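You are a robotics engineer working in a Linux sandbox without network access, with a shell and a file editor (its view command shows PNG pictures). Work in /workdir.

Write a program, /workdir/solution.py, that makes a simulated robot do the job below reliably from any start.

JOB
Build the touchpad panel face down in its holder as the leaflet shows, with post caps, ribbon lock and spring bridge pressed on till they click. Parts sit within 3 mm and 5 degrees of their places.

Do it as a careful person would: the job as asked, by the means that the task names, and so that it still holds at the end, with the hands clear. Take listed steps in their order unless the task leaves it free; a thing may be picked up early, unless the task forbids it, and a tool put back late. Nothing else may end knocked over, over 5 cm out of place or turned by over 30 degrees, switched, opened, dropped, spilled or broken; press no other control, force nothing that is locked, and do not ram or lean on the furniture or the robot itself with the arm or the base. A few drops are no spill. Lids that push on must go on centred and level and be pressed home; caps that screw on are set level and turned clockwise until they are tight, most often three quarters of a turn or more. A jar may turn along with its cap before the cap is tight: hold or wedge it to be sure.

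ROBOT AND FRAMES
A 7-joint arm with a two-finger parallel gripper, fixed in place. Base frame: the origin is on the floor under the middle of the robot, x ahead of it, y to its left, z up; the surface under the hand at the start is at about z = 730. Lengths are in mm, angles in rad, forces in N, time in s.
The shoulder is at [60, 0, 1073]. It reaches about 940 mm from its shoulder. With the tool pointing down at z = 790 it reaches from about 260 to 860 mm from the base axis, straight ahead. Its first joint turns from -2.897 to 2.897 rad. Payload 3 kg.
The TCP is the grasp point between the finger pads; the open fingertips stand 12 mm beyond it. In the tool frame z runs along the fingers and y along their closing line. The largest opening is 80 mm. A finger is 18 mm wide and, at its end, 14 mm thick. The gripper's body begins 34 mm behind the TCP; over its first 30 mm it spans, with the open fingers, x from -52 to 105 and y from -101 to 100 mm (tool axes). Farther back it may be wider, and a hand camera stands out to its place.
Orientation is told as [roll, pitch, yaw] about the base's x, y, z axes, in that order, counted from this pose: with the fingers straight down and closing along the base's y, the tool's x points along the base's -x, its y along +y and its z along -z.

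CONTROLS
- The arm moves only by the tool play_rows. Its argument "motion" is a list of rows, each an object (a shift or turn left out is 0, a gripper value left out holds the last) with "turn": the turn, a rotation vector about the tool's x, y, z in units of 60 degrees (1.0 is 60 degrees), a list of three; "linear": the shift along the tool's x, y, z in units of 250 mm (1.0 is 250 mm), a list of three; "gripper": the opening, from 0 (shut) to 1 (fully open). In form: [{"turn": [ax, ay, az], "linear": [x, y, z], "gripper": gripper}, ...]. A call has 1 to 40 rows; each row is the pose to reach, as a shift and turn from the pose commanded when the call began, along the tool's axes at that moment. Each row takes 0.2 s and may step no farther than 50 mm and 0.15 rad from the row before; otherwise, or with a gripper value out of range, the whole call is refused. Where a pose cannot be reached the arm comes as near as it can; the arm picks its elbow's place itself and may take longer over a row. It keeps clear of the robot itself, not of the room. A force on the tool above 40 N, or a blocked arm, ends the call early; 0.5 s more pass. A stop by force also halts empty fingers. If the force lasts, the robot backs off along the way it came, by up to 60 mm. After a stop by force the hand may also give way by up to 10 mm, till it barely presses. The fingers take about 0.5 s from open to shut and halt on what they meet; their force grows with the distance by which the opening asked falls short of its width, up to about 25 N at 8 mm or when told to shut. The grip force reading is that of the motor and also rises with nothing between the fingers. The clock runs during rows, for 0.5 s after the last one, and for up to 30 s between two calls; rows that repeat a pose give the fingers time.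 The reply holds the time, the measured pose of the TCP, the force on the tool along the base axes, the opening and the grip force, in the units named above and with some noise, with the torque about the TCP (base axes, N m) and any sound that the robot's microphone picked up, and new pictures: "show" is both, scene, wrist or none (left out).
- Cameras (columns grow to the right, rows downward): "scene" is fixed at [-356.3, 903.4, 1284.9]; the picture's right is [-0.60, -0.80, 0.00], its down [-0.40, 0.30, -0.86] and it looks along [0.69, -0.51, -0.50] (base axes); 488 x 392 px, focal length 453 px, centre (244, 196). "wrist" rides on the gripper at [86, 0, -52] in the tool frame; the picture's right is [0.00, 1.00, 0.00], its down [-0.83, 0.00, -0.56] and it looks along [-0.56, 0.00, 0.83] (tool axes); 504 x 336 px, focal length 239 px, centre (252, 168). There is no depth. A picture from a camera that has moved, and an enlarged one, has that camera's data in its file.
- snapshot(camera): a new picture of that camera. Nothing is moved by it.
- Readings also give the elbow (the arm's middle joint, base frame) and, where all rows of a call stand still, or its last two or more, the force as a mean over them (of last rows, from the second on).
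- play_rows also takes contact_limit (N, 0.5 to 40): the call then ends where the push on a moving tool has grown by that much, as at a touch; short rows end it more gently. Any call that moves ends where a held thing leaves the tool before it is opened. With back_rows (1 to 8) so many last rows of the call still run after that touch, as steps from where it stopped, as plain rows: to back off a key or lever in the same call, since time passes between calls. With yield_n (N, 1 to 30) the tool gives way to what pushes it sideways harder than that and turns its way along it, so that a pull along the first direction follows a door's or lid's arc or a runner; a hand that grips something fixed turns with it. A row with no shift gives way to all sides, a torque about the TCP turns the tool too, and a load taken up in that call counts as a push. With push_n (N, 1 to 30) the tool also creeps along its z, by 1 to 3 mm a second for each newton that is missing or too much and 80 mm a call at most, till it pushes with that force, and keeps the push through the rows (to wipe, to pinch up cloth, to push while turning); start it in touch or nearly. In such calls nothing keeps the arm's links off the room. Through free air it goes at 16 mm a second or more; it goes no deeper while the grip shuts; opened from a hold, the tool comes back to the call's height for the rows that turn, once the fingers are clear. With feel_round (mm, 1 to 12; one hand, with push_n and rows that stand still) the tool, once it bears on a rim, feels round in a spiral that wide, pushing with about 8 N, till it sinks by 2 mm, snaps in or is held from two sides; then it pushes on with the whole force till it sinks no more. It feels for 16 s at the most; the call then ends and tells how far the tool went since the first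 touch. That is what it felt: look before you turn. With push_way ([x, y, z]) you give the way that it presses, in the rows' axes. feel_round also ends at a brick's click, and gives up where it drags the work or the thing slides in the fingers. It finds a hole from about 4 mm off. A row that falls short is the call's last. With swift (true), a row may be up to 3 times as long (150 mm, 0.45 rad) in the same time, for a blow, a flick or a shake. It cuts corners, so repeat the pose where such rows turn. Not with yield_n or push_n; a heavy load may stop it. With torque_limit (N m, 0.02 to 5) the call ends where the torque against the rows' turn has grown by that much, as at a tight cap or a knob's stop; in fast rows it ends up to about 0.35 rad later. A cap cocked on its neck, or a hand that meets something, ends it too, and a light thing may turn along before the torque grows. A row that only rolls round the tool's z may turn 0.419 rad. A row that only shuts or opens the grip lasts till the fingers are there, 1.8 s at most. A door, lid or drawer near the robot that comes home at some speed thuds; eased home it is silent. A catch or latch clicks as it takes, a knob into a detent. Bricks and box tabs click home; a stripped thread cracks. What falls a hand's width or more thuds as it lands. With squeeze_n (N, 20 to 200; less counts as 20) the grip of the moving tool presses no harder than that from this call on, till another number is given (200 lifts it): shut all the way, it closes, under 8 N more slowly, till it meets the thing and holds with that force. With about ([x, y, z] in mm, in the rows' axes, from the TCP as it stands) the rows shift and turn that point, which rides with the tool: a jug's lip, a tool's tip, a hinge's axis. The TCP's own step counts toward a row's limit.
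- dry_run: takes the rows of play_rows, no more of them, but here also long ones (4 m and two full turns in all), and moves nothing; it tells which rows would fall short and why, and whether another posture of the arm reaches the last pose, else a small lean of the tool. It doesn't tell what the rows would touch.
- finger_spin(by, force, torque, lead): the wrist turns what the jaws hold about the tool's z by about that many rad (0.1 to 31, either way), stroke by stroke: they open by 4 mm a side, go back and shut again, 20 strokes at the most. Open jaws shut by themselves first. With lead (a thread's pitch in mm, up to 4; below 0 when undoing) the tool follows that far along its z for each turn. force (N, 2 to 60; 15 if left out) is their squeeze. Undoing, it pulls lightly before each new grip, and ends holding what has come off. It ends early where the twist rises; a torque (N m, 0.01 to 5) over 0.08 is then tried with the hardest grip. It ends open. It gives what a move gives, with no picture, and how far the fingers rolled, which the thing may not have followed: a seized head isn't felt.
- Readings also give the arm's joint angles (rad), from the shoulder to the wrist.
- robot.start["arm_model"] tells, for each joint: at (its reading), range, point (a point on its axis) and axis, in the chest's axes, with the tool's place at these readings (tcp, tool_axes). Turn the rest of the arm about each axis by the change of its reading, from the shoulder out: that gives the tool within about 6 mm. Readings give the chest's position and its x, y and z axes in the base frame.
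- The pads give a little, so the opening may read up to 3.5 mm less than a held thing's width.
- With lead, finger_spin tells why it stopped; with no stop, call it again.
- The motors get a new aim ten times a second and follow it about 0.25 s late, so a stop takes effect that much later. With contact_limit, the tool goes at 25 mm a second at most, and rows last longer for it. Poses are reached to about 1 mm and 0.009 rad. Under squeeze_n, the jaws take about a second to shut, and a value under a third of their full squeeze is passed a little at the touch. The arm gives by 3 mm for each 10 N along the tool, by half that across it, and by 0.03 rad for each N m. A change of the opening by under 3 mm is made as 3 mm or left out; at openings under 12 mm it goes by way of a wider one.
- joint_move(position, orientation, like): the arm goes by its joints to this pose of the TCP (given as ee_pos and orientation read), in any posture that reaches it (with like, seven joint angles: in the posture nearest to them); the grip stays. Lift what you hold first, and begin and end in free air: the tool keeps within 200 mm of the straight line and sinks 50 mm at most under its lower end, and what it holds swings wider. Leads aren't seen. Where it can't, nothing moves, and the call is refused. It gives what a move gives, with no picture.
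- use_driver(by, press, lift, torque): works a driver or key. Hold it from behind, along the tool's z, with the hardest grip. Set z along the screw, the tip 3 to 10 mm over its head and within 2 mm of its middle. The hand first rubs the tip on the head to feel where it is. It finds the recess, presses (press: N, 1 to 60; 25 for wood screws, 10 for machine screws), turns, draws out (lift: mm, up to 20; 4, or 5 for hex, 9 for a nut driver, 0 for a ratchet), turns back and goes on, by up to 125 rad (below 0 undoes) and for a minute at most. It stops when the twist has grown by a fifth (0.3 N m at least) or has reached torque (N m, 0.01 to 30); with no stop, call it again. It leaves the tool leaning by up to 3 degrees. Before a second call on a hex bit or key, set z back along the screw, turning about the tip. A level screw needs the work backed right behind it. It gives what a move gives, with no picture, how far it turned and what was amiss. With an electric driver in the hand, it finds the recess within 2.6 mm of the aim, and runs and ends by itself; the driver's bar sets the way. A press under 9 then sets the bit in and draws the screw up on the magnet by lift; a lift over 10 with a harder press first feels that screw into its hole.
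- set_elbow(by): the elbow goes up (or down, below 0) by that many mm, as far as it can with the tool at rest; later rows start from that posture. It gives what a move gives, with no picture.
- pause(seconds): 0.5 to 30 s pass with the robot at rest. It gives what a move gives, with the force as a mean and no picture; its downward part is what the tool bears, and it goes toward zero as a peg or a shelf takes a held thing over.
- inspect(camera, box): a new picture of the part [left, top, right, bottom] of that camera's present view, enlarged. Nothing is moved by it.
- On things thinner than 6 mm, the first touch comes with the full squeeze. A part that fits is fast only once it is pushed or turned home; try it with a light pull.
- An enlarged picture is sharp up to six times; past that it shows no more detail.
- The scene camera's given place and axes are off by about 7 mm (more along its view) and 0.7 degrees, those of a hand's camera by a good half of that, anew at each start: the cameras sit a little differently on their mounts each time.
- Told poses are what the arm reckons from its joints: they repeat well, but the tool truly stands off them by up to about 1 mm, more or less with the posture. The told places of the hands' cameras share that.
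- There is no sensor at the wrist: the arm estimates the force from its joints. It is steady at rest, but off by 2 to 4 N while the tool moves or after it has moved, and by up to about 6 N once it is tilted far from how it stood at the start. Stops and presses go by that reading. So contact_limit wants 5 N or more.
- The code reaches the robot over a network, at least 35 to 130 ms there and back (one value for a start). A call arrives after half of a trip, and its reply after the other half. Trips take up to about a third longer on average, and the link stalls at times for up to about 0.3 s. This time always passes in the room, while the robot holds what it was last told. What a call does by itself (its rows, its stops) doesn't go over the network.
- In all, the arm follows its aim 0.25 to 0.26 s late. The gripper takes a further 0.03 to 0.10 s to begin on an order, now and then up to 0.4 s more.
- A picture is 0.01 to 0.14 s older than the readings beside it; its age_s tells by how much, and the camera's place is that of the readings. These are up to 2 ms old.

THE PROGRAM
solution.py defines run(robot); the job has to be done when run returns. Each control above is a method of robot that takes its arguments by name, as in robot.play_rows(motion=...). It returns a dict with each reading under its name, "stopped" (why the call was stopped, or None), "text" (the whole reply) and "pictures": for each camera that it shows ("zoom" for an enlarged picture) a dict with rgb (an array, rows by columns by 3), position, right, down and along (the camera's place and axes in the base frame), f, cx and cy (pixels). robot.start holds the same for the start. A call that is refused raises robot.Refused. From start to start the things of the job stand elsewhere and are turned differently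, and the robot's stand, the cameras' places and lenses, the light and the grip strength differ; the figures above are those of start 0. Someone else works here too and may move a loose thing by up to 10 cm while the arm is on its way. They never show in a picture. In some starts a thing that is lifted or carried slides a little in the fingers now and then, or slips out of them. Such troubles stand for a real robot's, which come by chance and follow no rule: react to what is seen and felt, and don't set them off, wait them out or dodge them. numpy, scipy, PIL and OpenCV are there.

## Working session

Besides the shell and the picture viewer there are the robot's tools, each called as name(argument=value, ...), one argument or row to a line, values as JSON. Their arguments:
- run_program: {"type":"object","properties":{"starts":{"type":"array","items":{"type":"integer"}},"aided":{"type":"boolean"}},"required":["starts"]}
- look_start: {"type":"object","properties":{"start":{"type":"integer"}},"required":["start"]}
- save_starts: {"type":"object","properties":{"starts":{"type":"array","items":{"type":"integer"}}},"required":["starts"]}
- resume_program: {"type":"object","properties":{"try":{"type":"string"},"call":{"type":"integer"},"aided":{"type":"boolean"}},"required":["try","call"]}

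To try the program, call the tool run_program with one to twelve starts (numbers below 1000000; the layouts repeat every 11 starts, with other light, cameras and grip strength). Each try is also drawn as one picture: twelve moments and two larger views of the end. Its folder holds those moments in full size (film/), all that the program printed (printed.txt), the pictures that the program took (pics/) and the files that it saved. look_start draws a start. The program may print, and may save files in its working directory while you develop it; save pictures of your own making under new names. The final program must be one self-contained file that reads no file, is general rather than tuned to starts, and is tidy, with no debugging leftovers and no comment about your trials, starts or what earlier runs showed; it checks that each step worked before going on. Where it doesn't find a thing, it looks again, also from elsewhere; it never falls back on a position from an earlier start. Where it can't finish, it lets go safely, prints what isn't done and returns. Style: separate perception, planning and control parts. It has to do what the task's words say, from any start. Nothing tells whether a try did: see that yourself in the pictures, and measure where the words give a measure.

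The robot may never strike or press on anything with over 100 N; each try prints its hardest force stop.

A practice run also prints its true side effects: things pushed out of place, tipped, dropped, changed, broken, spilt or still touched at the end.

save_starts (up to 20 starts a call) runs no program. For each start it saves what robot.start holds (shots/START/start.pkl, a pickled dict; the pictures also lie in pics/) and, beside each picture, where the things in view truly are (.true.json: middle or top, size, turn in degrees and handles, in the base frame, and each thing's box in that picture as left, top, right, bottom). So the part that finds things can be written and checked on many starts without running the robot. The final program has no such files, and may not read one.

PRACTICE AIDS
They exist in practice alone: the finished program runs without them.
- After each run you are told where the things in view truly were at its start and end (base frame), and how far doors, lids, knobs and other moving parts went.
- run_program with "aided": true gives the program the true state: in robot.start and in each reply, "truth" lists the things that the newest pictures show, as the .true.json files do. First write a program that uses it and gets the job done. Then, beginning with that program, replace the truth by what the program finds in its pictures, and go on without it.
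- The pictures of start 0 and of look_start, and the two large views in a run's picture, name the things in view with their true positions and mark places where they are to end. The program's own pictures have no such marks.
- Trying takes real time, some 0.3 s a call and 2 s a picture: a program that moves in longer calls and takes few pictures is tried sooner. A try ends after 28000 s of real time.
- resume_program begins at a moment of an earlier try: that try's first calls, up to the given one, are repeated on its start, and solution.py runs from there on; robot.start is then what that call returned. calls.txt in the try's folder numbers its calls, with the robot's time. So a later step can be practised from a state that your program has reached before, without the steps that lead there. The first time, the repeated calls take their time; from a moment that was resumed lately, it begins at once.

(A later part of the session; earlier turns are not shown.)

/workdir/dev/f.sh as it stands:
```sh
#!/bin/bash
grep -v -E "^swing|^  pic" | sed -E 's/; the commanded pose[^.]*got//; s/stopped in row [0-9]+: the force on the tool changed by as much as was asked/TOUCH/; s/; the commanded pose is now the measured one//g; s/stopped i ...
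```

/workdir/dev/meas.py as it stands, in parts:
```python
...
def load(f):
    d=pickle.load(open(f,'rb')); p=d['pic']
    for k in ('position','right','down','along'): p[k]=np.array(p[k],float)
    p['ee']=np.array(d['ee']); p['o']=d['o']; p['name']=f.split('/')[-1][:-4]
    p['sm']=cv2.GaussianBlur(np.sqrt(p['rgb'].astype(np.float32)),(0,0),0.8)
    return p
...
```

```bash
cd /workdir; cat runs/030_start116/log.txt | dev/f.sh 170 | grep -v -E "^(soft|again|stock)" | awk '/INJECT post/{f=1} f' | tail -42; tail -32 runs/030_start116/calls.txt | head -14; python3 - <<'EOF'
import pickle,glob,numpy as np
np.set_printoptions(precision=2,suppress=True)
for f in sorted(glob.glob('/workdir/runs/030_start116/d/*.pkl'))[-8:]:
    d=pickle.load(open(f,'rb')); print(f[-7:],d['tag'],d['t'],d['tool'][:3,3],d['q'])
EOF
```

```text
examined post cap [-0.5 0.3 0.0|0.000 0.000 0.000] True T-0.4 -0.8 0.1 yaw 0 tilt 0
take 489.0 [-0.3 0.3 0.8|-0.007 0.000 -0.000] 12.7 30.7 None
INJECT post cap 0.49 180
DROPPED post cap None [ 16.98  -38.014  74.867]
FAIL the post cap slipped out of the fingers
combed [[99.0, -84.0, 0.0], 0.0, 0.76]
identified [ 99. -84.  -0.] 0.0 0.76 0.9, 178, 0.93, 1.0, 0.1 T0.2 -0.3 0.2 yaw 0 tilt 0
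recover [5.24, 0.4, -6.0, -0.12, 0.0, 0.0, 12.0], 3.9 False
fetch post cap  [ 331. -216.    0.]
examined post cap [-0.8 -0.1 0.0|0.000 0.000 0.000] True T-0.3 -0.5 0.1 yaw 0 tilt 0
take 549.5 [0.0 -0.4 0.1|0.003 -0.003 -0.003] 12.7 30.6 None
held [-1.0 -0.2 0.7|-0.005 -0.014 0.000] 0.87 53 T0.4 -0.2 -0.5 yaw 0 tilt 1
held [-1.0 -0.2 0.7|-0.004 -0.015 0.000] 0.83 53 T-0.5 -0.7 -0.2 yaw 0 tilt 2
local frame [0.6 0.2 -0.0|-0.000 -0.000 -0.001] 0.79 14
hover 557.3 [0.1 0.1 9.5|-0.001 0.004 0.000] F [-2.7, -1.8, 1.5] 12.7  
lower 559.0 [0.4 -0.2 1.2|-0.001 0.004 0.000] F [-0.6, -0.3, 2.9] 12.7 TOUCH
push 561.2 [0.7 -0.4 -0.2|-0.001 0.000 0.000] F [-5.6, -8.6, 27.0] 12.7  heard: snap
placed [0.6 -0.4 0.0|0.001 -0.000 0.000] 0.87 89 1.0 0.73 0 T0.9 0.1 0.5 yaw 0 tilt 0
STEP post cap 49, -43, 27.6 566.8
fetch post cap  [ 361. -171.    0.]
examined post cap [-0.7 -0.4 0.0|0.000 0.000 0.000] True T0.5 -0.3 0.1 yaw 0 tilt 0
take 578.5 [-0.4 -0.1 -0.2|-0.004 -0.002 -0.000] 12.7 31.0 None
held [-1.0 -0.1 0.7|0.000 -0.009 -0.000] 0.85 52 T-0.5 -0.2 0.0 yaw 0 tilt 0
held [-0.1 -0.1 0.1|0.002 0.005 -0.000] 0.73 52 T-0.6 -0.1 -0.6 yaw 0 tilt 0
local frame [0.3 0.0 0.0|-0.000 -0.000 -0.000] 0.47 62
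hover 585.8 [0.1 0.3 9.7|-0.001 0.003 -0.000] F [0.5, 0.5, -0.6] 12.7  
lower 587.1 [-0.0 0.6 7.1|-0.001 0.003 -0.000] F [0.1, 0.7, -0.4] 12.7 TOUCH
feel 591.2 [-2.2 -0.4 0.5|-0.001 0.005 -0.000] F [-1.4, -1.1, 1.9] 12.7 SANK went: [-1.0, -2.5, -6.8] heard: snap SANK
placed [-0.7 -0.2 -0.6|-0.001 -0.001 0.000] 0.81 89 1.0 0.85 0 T-0.2 -1.1 0.5 yaw 0 tilt 0
STEP post cap 49, 43, 27.6 596.0
fetch post cap [5.24, 0.4, -6.0, -0.12, 0.0, 0.0, 12.0], 3.8 [ 99. -84.   0.]
examined post cap [-0.2 -0.3 0.0|0.000 0.000 -0.000] True T0.4 -0.0 0.1 yaw 0 tilt 0
take 637.2 [0.5 -0.5 -0.3|0.005 0.001 0.007] 12.7 31.3 None
FAIL joint_move was refused: it found no way there; nothing moved
FAIL joint_move was refused: it found no way there; nothing moved
FAIL joint_move was refused: it found no way there; nothing moved
FAIL joint_move was refused: it found no way there; nothing moved
FAIL joint_move was refused: it found no way there; nothing moved
FAIL joint_move was refused: it found no way there; nothing moved
FAIL joint_move was refused: it found no way there; nothing moved
FAIL joint_move was refused: it found no way there; nothing moved
END 712.4
402 638.0 s play_rows
403 640.4 s play_rows
404 641.5 s play_rows
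405 642.7 s play_rows
406 645.1 s play_rows
407 646.1 s play_rows
408 647.6 s play_rows
409 650.0 s play_rows
410 651.1 s play_rows
411 652.6 s play_rows
412 655.0 s play_rows
413 656.1 s play_rows
414 657.6 s play_rows
415 660.0 s play_rows
084.pkl post cap hand 556.1 [364.1 480.1 791.7] [ 1.    0.53  0.    2.14 -0.01  0.46  0.22]
085.pkl post cap placed 566.8 [365.1 480.2 829.1] [ 0.99  0.45  0.01  2.15 -0.01  0.55  0.22]
086.pkl post cap table 572.0 [555.  -10.9 809.2] [-0.02  0.35  0.    2.4  -0.01  0.39 -0.02]
087.pkl post cap gripped 578.5 [554.9 -11.8 744.7] [-0.03  0.53  0.01  2.36  0.    0.25 -0.03]
088.pkl post cap hand 583.6 [424.7 298.9 791.1] [ 0.67  0.36  0.01  2.48 -0.02  0.3  -0.09]
089.pkl post cap placed 596.0 [422.9 297.6 835.4] [ 0.66  0.23  0.03  2.51 -0.01  0.39 -0.09]
090.pkl post cap table 630.7 [415.1 208.5 807.9] [ 0.7   0.27 -0.04  2.52  2.24  0.1  -2.12]
091.pkl end 712.4 [ 306.9   89.6 1203.5] [ 0.05 -1.23  0.07  2.72  0.35  1.34 -0.48]
```

```bash
cd /workdir; ls; ls src dev; wc -l src/*
```

```text
__pycache__
dev
pics
runs
shots
solution.py
src
src_021
start0
view
dev:
build.sh
cal016.pkl
cases.pkl
collect1.py
f.sh
f1.py
f2.py
f3.py
f4.py
f5.py
final.sh
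g1.py
g2.py
g3.py
g4.py
h1.py
h10.py
h11.py
h12.py
h13.py
h2.py
h3.py
h4.py
h5.py
h6.py
h7.py
h8.py
h9.py
k1.py
k10.py
k11.py
k2.py
k3.py
k4.py
k5.py
k6.py
k7.py
k8.py
k9.py
leaf.py
leaflets.pkl
lib0.py
m.py
m1.py
m2.py
m3.py
m4.py
m5.py
m6.py
meas.py
mk_resume.py
mont.py
mount8.pkl
n1.py
n2.py
n3.py
n4.py
n5.py
n6.py
n7.py
n8.py
n9.py
par8.pkl
q1.py
q2.py
q3.py
q4.py
q5.py
q6.py
q7.py
q8.py
r1.py
r2.py
r3.py
r3a.txt
r3b.txt
r4.py
r5.py
r5a.txt
r5b.txt
s1.py
s2.py
sol.py
sol_015.py
sol_016.py
src_017
src_029
truth.pkl
u.py
x_drop.py
x_exp.py
x_exp2.py
x_log.py
x_proto.py
x_resume.py
x_truth.py

src:
a_geometry.py
b_shapes.py
c_parts.py
d_vision.py
e_finder.py
f_planning.py
g_control.py
h_task.py
   105 src/a_geometry.py
   169 src/b_shapes.py
   224 src/c_parts.py
   283 src/d_vision.py
   446 src/e_finder.py
   335 src/f_planning.py
   113 src/g_control.py
   573 src/h_task.py
  2248 total
```

```bash
cd /workdir; cat src/e_finder.py; cat dev/r5.py
```

```text
# ---------------------------------------------------------------------------
# Perception: finding things on the table
# ---------------------------------------------------------------------------

COLOUR_SOFTNESS = np.array([0.12, 0.06, 0.2], np.float32)


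def in_range(tones, colour):
    low, high = np.array(colour, np.float32).T
    return np.clip(np.minimum(tones - low, high - tones) / COLOUR_SOFTNESS + 0.5, 0, 1).min(-1)


def table_tone(picture, frame):
    """The table's colour, from a band round the holder."""
    band = np.vstack([mark(Outline(0, 0, 330 + k, 180 + k), -HOLDER_HEIGHT, 10).edges[:, :3] for k in (0, 30, 60)])
    band = apply(frame, band)
    band = band[unobstructed(picture, band, [picture.hand])]
    return tuple(np.median(sample(picture.tones, picture.project(band)[None])[0], axis=0))


@lru_cache(maxsize=16)
def relative_tones(picture, table):
    """The picture's tones less those that the table has in it."""
    tones = picture.tones - table
    bare = in_range(tones, BARE) > 0.5
    return tones - np.median(tones[bare], axis=0) if bare.mean() > 0.1 else tones


def silhouette(picture, things):
    """The pixels that the (shape, pose) pairs cover."""
    mask = np.zeros(picture.rgb.shape[:2], np.uint8)
    for shape, place in things:
        for points in shape.rims:
            points = apply(place, points)
            points = points[picture.depth(points) > 10]
            if len(points) > 2:
                corners = np.round(8 * (picture.project(points) - 0.5)).astype(np.int32)
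                cv2.fillConvexPoly(mask, cv2.convexHull(corners), 1, shift=3)
    return mask


def grown(mask, pixels):
    return (cv2.distanceTransform(1 - mask, cv2.DIST_L2, 3) <= pixels).astype(np.uint8)


class Plan:
    """A picture redrawn as seen from straight above, over a square round a place."""

    def __init__(self, picture, place, reach, step, covered):
        self.place, self.step = place, step
        self.ticks = np.arange(-reach, reach + step / 2, step)
        x, y = np.meshgrid(self.ticks, self.ticks)
        points = apply(place, np.dstack([x, y, np.zeros_like(x)]))
        self.pixels = np.clip(picture.project(points), -9, 9999)
        self.seen = (picture.holds(self.pixels, 1) * (1 - sample(covered, self.pixels))).astype(np.float32)

    def draw(self, image):
        return sample(image, self.pixels) * self.seen

    def stencil(self, yaw, inner, outer=(), middle=(0, 0)):
        """The cells that lie in an outline of the inner size but not in one of the outer size."""
        half = int(np.ceil((norm(inner) / 2 + norm(middle)) / self.step))
        x, y = np.meshgrid(*[np.arange(-half, half + 1) * self.step] * 2)
        along = x * np.cos(yaw) + y * np.sin(yaw) - middle[0]
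        across = y * np.cos(yaw) - x * np.sin(yaw) - middle[1]

        def cover(size):
            depth = (size[0] / 2 - np.hypot(along, across) if len(size) == 1 else
                     np.minimum(size[0] / 2 - np.abs(along), size[1] / 2 - np.abs(across)))
            return np.clip(depth / self.step + 0.5, 0, 1)

        return (cover(inner) - (cover(outer) if len(outer) else 0)).astype(np.float32)

    def mean(self, drawing, stencil, unseen):
        """The drawing's mean under the stencil, at each cell. Hidden cells count as unseen."""
        return unseen + cv2.filter2D(drawing - unseen * self.seen, -1, stencil / stencil.sum(),
                                     borderType=cv2.BORDER_CONSTANT)

    def peaks(self, scores, yaws, least, apart, most):
        """The best poses, given a map of scores for each yaw."""
        best, turns = np.max(scores, axis=0), np.argmax(scores, axis=0)
        found = []
        while len(found) < most and best.max() > least:
            row, column = np.unravel_index(best.argmax(), best.shape)
            found.append((best.max(), self.place @ level_pose(*self.ticks[[column, row]], 0, yaws[turns[row, column]])))
            cv2.circle(best, (int(column), int(row)), int(apart / self.step), -1, -1)
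        return found


def spot_frame(picture, table_z, near, reach):
    """A rough pose of the frame, or None. It is light, with dark windows and a dark border."""
    plan = Plan(picture, level_pose(*near, table_z + HOLDER_HEIGHT + 5), reach, 5, silhouette(picture, [picture.hand]))
    light = plan.draw(picture.tones[..., 2])
    yaws, scores = np.arange(0, 2 * np.pi, np.pi / 24), []
    for yaw in yaws:
        floor = np.minimum(*(plan.mean(light, plan.stencil(yaw, (250, 18), middle=(0, y)), 0) for y in (-46, 46)))
        floor = np.minimum(floor, plan.mean(light, plan.stencil(yaw, (36, 60), middle=(54, 0)), 0))
        dark = [plan.mean(light, plan.stencil(yaw, size, middle=middle), 9) for size, middle in (
            ((70, 36), (-20, 0)), ((18, 40), (99, 0)), ((280, 8), (0, -69)), ((280, 8), (0, 69)))]
        scores.append(floor - (np.max(dark, axis=0) + np.mean(dark, axis=0)) / 2)
    found = plan.peaks(scores, yaws, 0.25, 100, 1)
    return shifted(found[0][1], (0, 0, -5)) if found else None


def find_leaflet(picture, tones, bench):
    """Poses, if any, of the leaflet's foot: a long light edge behind the frame, with the table before it."""
    plan = Plan(picture, bench @ pose((0, 230, 4)), 480, 4, silhouette(picture, [picture.hand]))
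    bare = plan.draw(in_range(tones, BARE))
    yaws, scores = np.radians(np.arange(-30, 31, 2)), []
    for yaw in yaws:
        sheet = plan.mean(bare, plan.stencil(yaw, (LEAFLET_WIDTH, 60), middle=(0, 30)), 0.5)
        front = plan.mean(bare, plan.stencil(yaw, (LEAFLET_WIDTH, 20), middle=(0, -10)), 0.5)
        sides = sum(plan.mean(bare, plan.stencil(yaw, (40, 30), middle=(side * (LEAFLET_WIDTH / 2 + 25), 15)), 0.5)
                    for side in (-1, 1))
        scores.append((front - sheet + 0.15 * (sides - 1)) * (np.abs(plan.ticks) < 150)[:, None])
    return [fit_leaflet([picture], shifted(place, -4 * UP)).pose for _, place in plan.peaks(scores, yaws, 0.45, 30, 2)]


def fit_leaflet(pictures, place):
    """The sighting of the leaflet's foot, near this place, that agrees best with all the pictures."""
    seen = fit_together(pictures, SHEET, place @ SHEET_PLACE, (6, 3, 0.3, 0.005, 0.001, 0.015), pivot=place)
    fitted = seen.pose @ inverse(SHEET_PLACE)
    return replace(seen, pose=level_pose(*fitted[:2, 3], place[2, 3], yaw_of(fitted)))


@dataclass(eq=False)
class Item:
    """A part where it was seen. Merit tells, from 0 to 1, how well it matched.
    An item that is only thought of at this place names the one that it was."""
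    kind: Kind
    pose: np.ndarray
    merit: float = 1.0
    was: "Item" = None

    @property
    def solid(self):
        return self.kind.shape, self.pose

    @property
    def base(self):
        """The axes at the middle of what is now its underside."""
        return self.pose @ inverse(self.kind.lie)

    @property
    def middle(self):
        return self.base @ pose(self.kind.height / 2 * UP)

    def overlaps(self, other, slack=3):
        return any(np.all(np.abs(apply(inverse(a.base), b.base[:3, 3])[:2]) < a.kind.size / 2 + slack)
                   for a, b in ((self, other), (other, self)))


def patch_share(picture, tones, place, tell):
    """How much of a patch on a part has the patch's colour."""
    outline, z, colour = tell
    points = apply(place, mark(outline, z, 2).edges[:, :3])
    shares = in_range(sample(tones, picture.project(points)[None])[0], colour)
    return np.where(unobstructed(picture, points, [picture.hand]), shares, 0.3).mean()


def appraise(picture, tones, kind, guess, spread, blockers, covered):
    """Fits a part near the guess and tells how well its edges, colour and surroundings match."""
    seen, sureness = fit(picture, kind.shape, guess, spread, blockers), 1.0
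    if kind.tell:
        ends = [seen.pose, seen.pose @ level_pose(0, 0, 0, np.pi)]
        shares = [patch_share(picture, tones, end, kind.tell) for end in ends]
        seen = fit(picture, kind.shape, ends[np.argmax(shares)], spread / 2, blockers)
        sureness = np.clip(0.5 + np.ptp(shares), 0, 1)
    scale = picture.scale(seen.pose[:3, 3])
    mask = silhouette(picture, [(kind.shape, seen.pose)])
    inside = (mask > 0) & (covered == 0)
    ring = (grown(mask, 2 + 6 * scale) > grown(mask, 1 + scale)) & (covered == 0)
    if not inside.any() or not ring.any():
        return Item(kind, guess, 0)
    rims = apply(seen.pose, np.vstack(kind.shape.rims))
    shown = unobstructed(picture, rims[::len(rims) // 100 + 1], blockers).mean()
    colour = in_range(tones[inside], kind.colour).mean()
    around = in_range(tones[ring], BARE).mean()
    merit = seen.support * np.sqrt(colour * shown) * around * sureness
    item = Item(kind, level_pose(*seen.pose[:2, 3], guess[2, 3], yaw_of(seen.pose)), merit)
    item.dbg = np.round((seen.support, colour, around, shown, sureness, scale), 2)  #DBG
    return item


def find_parts(picture, tones, kind, place, reach, blockers, most, hints=()):
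    """The parts of a kind that stand on the table within reach of the place, or at the hinted poses. Best first."""
    covered = grown(silhouette(picture, blockers), 2)
    size = kind.size if kind.turns else kind.size[:1]
    step = float(np.clip(min(size) / 7, 2, 6))
    level, slack = (3, 4) if min(size) > 40 else (kind.height / 2, 0.6 * kind.height)
    plan = Plan(picture, shifted(place, (0, 0, level)), reach, step, covered)
    key, bare = plan.draw(in_range(tones, kind.colour)), plan.draw(in_range(tones, BARE))
    around = (bare + plan.seen - key) / 2
    yaws = np.linspace(0, np.pi, 18, endpoint=False) if kind.turns else np.zeros(1)
    scores = [plan.mean(key, plan.stencil(yaw, size), 0.3)
              + plan.mean(around, plan.stencil(yaw, size + slack + 16, size + slack), 0.6) - 1 for yaw in yaws]
    spread = np.array([step, step, 0.2, 0.002, 0.002, 0.06 if kind.turns else 1e-4])
    guesses = [guess @ pose((along, 0, -level)) for _, guess in plan.peaks(scores, yaws, 0.35, max(size) / 2 + 8, most)
               for along in (range(-45, 46, 15) if max(size) > 150 else (0,))]
    items = [appraise(picture, tones, kind, guess, spread, blockers, covered) for guess in [*guesses, *hints]]
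    return sorted(items, key=lambda item: -item.merit)


def coil_contrast(picture, item):
    """How much the lightness varies up the side of a round part that faces the camera."""
    toward = unit((picture.eye - item.pose[:3, 3]) * [1, 1, 0])
    columns = [apply(pose(item.pose[:3, 3], (0, 0, turn)), 6 * toward) for turn in (-0.5, 0, 0.5)]
    points = np.array(columns)[:, None] + np.linspace(2.5, 13.5, 30)[:, None] * UP
    return sample(picture.tones[..., 2], picture.project(points)).std(1).mean()


# ---------------------------------------------------------------------------
# Perception: finding a part that fell, which may lie any way up and on anything
# ---------------------------------------------------------------------------

def support_heights(points, things, lowest):
    """The top of the highest solid under each point."""
    heights = np.full(len(points), lowest)
    for shape, place in things:
        local = apply(inverse(place), points)
        for solid in shape.solids:
            over = np.all((local[:, :2] > solid[:2]) & (local[:, :2] < solid[3:5]), axis=1)
            heights[over] = np.maximum(heights[over], place[2, 3] + solid[5])
    return heights


def attitudes(kind):
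    """Turns to try for a kind: all round, and for the larger ones also aslant."""
    yaws = np.linspace(0, 2 * np.pi / kind.turns, 48 // kind.turns, endpoint=False) if kind.turns else [0]
    slants = list(product((0, -0.25, 0.25), (0, -0.25, 0.25), [0])) if kind.span > 20 else [(0, 0, 0)]
    return [level_pose(0, 0, 0, yaw) @ pose(turn=slant) @ pose(-kind.height / 2 * UP) @ kind.lie
            for yaw in yaws for slant in slants]


def scan(picture, kind, middles):
    """Tries the kind with its middle at each of the points. Gives the best attitude and its score for each."""
    tried, centre = attitudes(kind), middles.mean(0)
    scores = np.zeros((len(tried), len(middles)))
    for row, attitude in zip(scores, tried):
        place = shifted(attitude, centre)
        edges = visible_edges(picture, kind.shape, place, (), 70)
        if len(edges[0]) > 10:
            points, _, normals = edge_frames(picture, place, *edges)
            row[:] = edge_evidence(picture, picture.project(middles[:, None] + (points - centre)), normals).mean(1)
    return [tried[k] for k in scores.argmax(0)], scores.max(0)


def home_in(pictures, item, spread, blockers):
    """Fits the item to the pictures, from coarse to fine."""
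    for pixels, share in ((35, 1.0), (50, 1.0), (90, 0.6), (200, 0.3)):
        views = [picture.reduced(pixels / item.kind.span / picture.scale(item.pose[:3, 3])) for picture in pictures]
        seen = fit_together(views, item.kind.shape, item.pose, share * spread, blockers, item.middle)
        item = Item(item.kind, seen.pose)
    return seen


# ---------------------------------------------------------------------------
# Perception: what is known of the table
# ---------------------------------------------------------------------------

class World:
    """The frame, the leaflet and the parts. The bench axes lie on the table under the frame, y away from the robot."""
    LEAST_MERIT = 0.3

    def __init__(self, frame, table):
        self.frame, self.table = frame, table
        self.leaflet = None
        self.seen_low, self.seen_high = np.array([-250.0, -100.0]), np.array([250.0, 250.0])
        self.loose, self.built = [], []
        self.taken = []  # items thought of at places that proved to be no good

    @property
    def table_z(self):
        return self.frame[2, 3] - HOLDER_HEIGHT

    @property
    def bench(self):
        facing = self.frame[:2, 1] @ self.frame[:2, 3] > 0
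        return level_pose(*self.frame[:2, 3], self.table_z, yaw_of(self.frame) + (0 if facing else np.pi))

    def backdrop(self):
        return [] if self.leaflet is None else [(SHEET, self.leaflet @ SHEET_PLACE), (STAND, self.leaflet)]

    def fixtures(self):
        return [(HOLDER, self.frame), (FRAME, self.frame)] + [item.solid for item in self.built] + self.backdrop()

    def walls(self):
        """Where no table was seen beside or behind, a wall is assumed."""
        (left, _), (right, back) = self.seen_low, self.seen_high
        solids = [[left - 999, -999, 0, left, 999, 999, 0], [right, -999, 0, 1999, 999, 999, 0],
                  [-999, max(back, 300), 0, 999, 1999, 999, 0]]
        return Shape(solids=np.array(solids)), self.bench

    def obstacles(self, but=None):
        """All that is in the hand's way, the item aside."""
        others = [item.solid for item in self.loose if but is None or item not in (but, but.was)]
        return [(shape.deepened, place) for shape, place in others + self.fixtures() + [self.walls()]]

    def chart(self, picture):
        """Notes how far the table goes."""
        tones = relative_tones(picture, self.table)
        bare = cv2.erode((in_range(tones, BARE) > 0.5).astype(np.uint8), np.ones((3, 3)))
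        points = picture.on_level(np.argwhere(bare[::3, ::3])[:, ::-1] * 3 + 0.5, self.table_z)
        near = norm(points - picture.eye, 1) < 2.2 * (picture.eye[2] - self.table_z)
        points = points[near & (picture.depth(points) > 0)]
        if len(points) > 200:
            points = np.sort(apply(inverse(self.bench), points)[:, :2], axis=0)
            self.seen_low = np.minimum(self.seen_low, points[10])
            self.seen_high = np.maximum(self.seen_high, points[-10])

    def locate_leaflet(self, pictures):
        """Notes where the leaflet stands. Its corners may be hidden, so each picture only makes proposals."""
        guesses = [guess for picture in pictures
                   for guess in find_leaflet(picture, relative_tones(picture, self.table), self.bench)]
        if self.leaflet is not None:
            guesses.append(shifted(self.leaflet, (self.table_z - self.leaflet[2, 3]) * UP))
        if guesses:
            best = max((fit_leaflet(pictures, guess) for guess in guesses), key=lambda seen: seen.support)
            self.leaflet = fit_leaflet(pictures, best.pose).pose

    def find_again(self, picture, item, reach):
        """The item as this picture shows it, within reach of where it was; or None.
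        The spring is told from a spacer only at the place that the camera was aimed at."""
        kind = FROM_AFAR.get(item.kind, item.kind)
        blockers = self.fixtures() + [other.solid for other in self.loose if other is not item] + [picture.hand]
        found = find_parts(picture, relative_tones(picture, self.table), kind, item.pose, reach, blockers, 3,
                           [item.pose])
        dbg('again', kind.name, reach, [(round(gap(i.pose, item.pose), 1), round(i.merit, 2), getattr(i, 'dbg', 0)) for i in found])  #DBG
        if not found or found[0].merit < self.LEAST_MERIT:
            return None
        if kind is SPACER and gap(found[0].pose, item.pose) < 20:
            dbg('coil', round(coil_contrast(picture, found[0]), 3))  #DBG
            kind = SPRING if coil_contrast(picture, found[0]) > 0.1 else SPACER
        spread = [1, 1, 0.1, 0.001, 0.001, 0.02 if kind.turns else 1e-4]
        seen = fit(picture, kind.shape, found[0].pose, spread, blockers).pose
        return Item(kind, level_pose(*seen[:2, 3], self.table_z, yaw_of(seen)), found[0].merit)

    def take_stock(self, pictures, kinds, reachable):
        """Finds the loose parts afresh: one for each of the kinds, and any more that match well."""
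        views = [(picture, relative_tones(picture, self.table)) for picture in pictures]
        self.loose = []
        wanted = self.lacking(kinds)
        for kind in sorted(wanted, key=lambda kind: -kind.size.prod()):
            blockers = self.fixtures() + [item.solid for item in self.loose]
            found = []
            for picture, tones in views:
                middle = level_pose(*picture.on_level(picture.centre, self.table_z), yaw_of(picture.tool))
                found += find_parts(picture, tones, kind, middle, 400, blockers + [picture.hand], wanted[kind] + 1)
            kept = []
            for item in sorted(found, key=lambda item: 0.2 * (gap(item.pose, self.frame) / 600) ** 2 - item.merit):
                if (item.merit > (self.LEAST_MERIT if len(kept) < wanted[kind] else 0.5) and reachable(item.pose[:3, 3])
                        and not any(item.overlaps(other, 12) for other in kept)
                        and not any(item.overlaps(other) for other in self.loose)):
                    kept.append(item)
            self.loose += kept
            dbg('stock', kind.name, [(apply(inverse(self.bench), i.pose[:3, 3])[:2].round().tolist(), round(i.merit, 2)) for i in kept])  #DBG

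    def lacking(self, kinds):
        """How many loose parts of each kind, as it looks from afar, are still to be found for these."""
        def count(kinds):
            return Counter(FROM_AFAR.get(kind, kind) for kind in kinds)

        return count(kinds) - count(item.kind for item in self.loose)

    def is_on_table(self, item):
        return tilt_of(item.base) < 0.06 and abs(item.base[2, 3] - self.table_z) < 2.5

    def level_under(self, points):
        parts = [item.solid for item in self.built + self.loose]
        return support_heights(points, [(HOLDER, self.frame)] + parts, self.table_z)

    def misfit(self, item):
        """How far the item sinks into what is round it, or half as far as it floats free."""
        skin = apply(item.pose, item.kind.shape.skin)
        free = min([skin[:, 2].min() - self.table_z] + [distance(skin, *thing, 15) for thing in self.obstacles()])
        return max(-free, free / 2)

    def guess_fallen(self, picture, kind, near, reach, most):
        """Rough poses of an unaccounted part near a point: the best few for each way that it may lie."""
        picture = picture.reduced(32 / kind.span / picture.scale(near))
        step = 1.3 / picture.scale(near)
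        spots = near + np.array(list(product(*[np.arange(-reach, reach + step, step)] * 2, [0])))
        spots[:, 2] = self.level_under(spots)
        alike = [item.solid for item in self.loose + self.built if item.kind.colour == kind.colour]
        known = silhouette(picture, alike + self.backdrop() + [picture.hand])
        key = in_range(relative_tones(picture, self.table), kind.vivid or kind.colour) * (1 - known)
        pixels = picture.project(spots + kind.height / 2 * UP)
        colour = map_coordinates(cv2.blur(key, (11, 11)), pixels.T[::-1], order=1)
        kept = np.argsort(-colour)[:min((colour > 0.25).sum(), 20000)]
        guesses = []
        for lying in kind.lies if len(kept) else ():
            middles = spots[kept] + lying.height / 2 * UP
            turns, scores = scan(picture, lying, middles)
            scores *= np.sqrt(colour[kept])
            for _ in range(most):
                best = scores.argmax()
                if scores[best] > 0.1:
                    guesses.append(Item(lying, shifted(turns[best], middles[best]), scores[best]))
                scores[norm(middles - middles[best], 1) < kind.span / 4] = 0
        return guesses

    def weigh(self, pictures, guess):
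        """The best fit that the guess leads to, with either end first, lying level or aslant."""
        kind, items = guess.kind, []
        blockers = self.fixtures() + [item.solid for item in self.loose]
        slack, turn = 0.08 * kind.span, 0.12 if kind.turns else 1e-4
        for end in (0, np.pi) if kind.turns == 1 else (0,):
            aslant = guess.base @ level_pose(0, 0, 0, end)
            level = level_pose(*guess.middle[:2, 3], self.level_under(guess.middle[None, :3, 3])[0], yaw_of(aslant))
            for base, spread, odds in ((level, (slack, slack, 0.3, 0.005, 0.005, turn), 1.0),
                                       (aslant, (slack, slack, slack + 2, 0.15, 0.15, turn), 0.85)):
                seen = home_in(pictures, Item(kind, base @ kind.lie), np.array(spread), blockers)
                item = Item(kind, seen.pose)
                colour = np.mean([self.colour_share(picture, item, kind.vivid or kind.colour) for picture in pictures])
                shown = seen.count / (seen.count + 12 * len(pictures))
                room = min(distance(item.middle[None, :3, 3], *thing) for thing in blockers)
                odds *= np.clip((room + 1) / 5, 0, 1) * np.clip(1.25 - self.misfit(item) / 10, 0.6, 1)
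                item.merit = odds * seen.support * shown * np.sqrt(colour)
                item.dbg = round(float(seen.support), 2), seen.count, round(float(colour), 2), round(float(odds), 2), round(float(self.misfit(item)), 1)  #DBG
                items.append(item)
        return max(items, key=lambda item: item.merit)

    def identify(self, pictures, kind, rough):
        """The best account of a roughly found part, from pictures taken close to it."""
        guesses = self.guess_fallen(pictures[0], kind, rough.middle[:3, 3], 8 + kind.span / 8, 2)
        return max((self.weigh(pictures, guess) for guess in guesses + [rough]), key=lambda item: item.merit)

    def shows(self, pictures, item, raised):
        """Whether the pictures show a part in this place, or raised over it by no more than this."""
        kind, middle = item.kind, shifted(item.pose, raised / 2 * UP)
        spread = (1, 1, 1 + raised / 2, 0.01, 0.01, 0.01 if kind.turns else 1e-4)
        seen = fit_together(pictures, kind.shape, middle, spread, [other.solid for other in self.built])
        rims = apply(middle, np.vstack(kind.shape.rims))
        in_view = max((picture.holds(picture.project(rims)).mean() for picture in pictures), default=0)
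        colour = max((self.colour_share(view, Item(kind, seen.pose), kind.colour) for view in pictures), default=0)
        under = max((fit_together(pictures, *other.solid, ON_LEVEL).support
                     for other in self.built if other.kind is kind.hides), default=0)
        dbg('placed', twist_of(inverse(item.pose) @ seen.pose), round(seen.support, 2), seen.count, round(in_view, 2), round(colour, 2), round(under, 2), err(item))  #DBG
        return (seen.support > 0.58 and in_view > 0.7 and colour > 0.3 and under < 0.55
                and not differ(middle, seen.pose, 2.8, 2.2 + raised / 2, 0.06))

    def colour_share(self, picture, item, colour):
        inside = silhouette(picture, [item.solid]) > silhouette(picture, [picture.hand])
        return in_range(relative_tones(picture, self.table)[inside], colour).mean() if inside.any() else 0.0
from u import *
def spot2(picture, table_z):
    plan = Plan(picture, level_pose(400, 150, table_z + HOLDER_HEIGHT + 5), 700, 5, silhouette(picture, [picture.hand]))
    light = plan.draw(picture.tones[..., 2] - np.median(picture.tones[..., 2]))
    yaws, scores = np.arange(0, 2 * np.pi, np.pi / 24), []
    for yaw in yaws:
        floor = [plan.mean(light, plan.stencil(yaw, size, middle=middle), 0) for size, middle in (
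            ((250, 18), (0, -46)), ((250, 18), (0, 46)), ((36, 60), (54, 0)))]
        dark = [plan.mean(light, plan.stencil(yaw, size, middle=middle), 0) for size, middle in (
            ((70, 36), (-20, 0)), ((18, 40), (99, 0)), ((280, 8), (0, -69)), ((280, 8), (0, 69)))]
        scores.append((np.min(floor, axis=0) + np.mean(floor,axis=0) - np.max(dark, axis=0) - np.mean(dark, axis=0)) / 2)
    out=[]
    for s, guess in plan.peaks(scores, yaws, 0.2, 40, 4):
        seen = fit_from_afar(picture, FRAME, shifted(guess, -5*UP), (9, 9, 3, 0.005, 0.005, 0.06), [picture.hand])
        seen = fit(picture, FRAME, seen.pose, LOOSE, [picture.hand]); out.append((s,seen,guess))
    return out
runs=sorted(r.split('/')[-1] for r in glob.glob('/workdir/runs/0[23]*_start*') if glob.glob(r+'/d/002.pkl') and r.split('/')[-1][:3] in sys.argv[1:])
for run in runs:
    try: T=frame_of(run+'/')
    except Exception: T=level_pose(655,111,736,-np.pi/2)
    row=[]
    for i in range(8):
        p=pic(run+'/',i)
        if p.d['tag']: break
        if i==0: p=Picture(p.d['pic'],inverse(p.tool)@told_camera(p.d['pic']),p.tool,80)
        o=spot2(p,730)
        ok=lambda q: not differ(T,q,30,20,.15)
        good=[(s,x.support) for s,x,g in o if ok(x.pose)]; bad=[(s,x.support) for s,x,g in o if not ok(x.pose)]
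        f=lambda L:'%.2f/%.2f'%(max(a for a,b in L),max(b for a,b in L)) if L else '-'
        row.append(f'{f(good)} {f(bad)}')
    print(run,' | '.join(row),flush=True)
```

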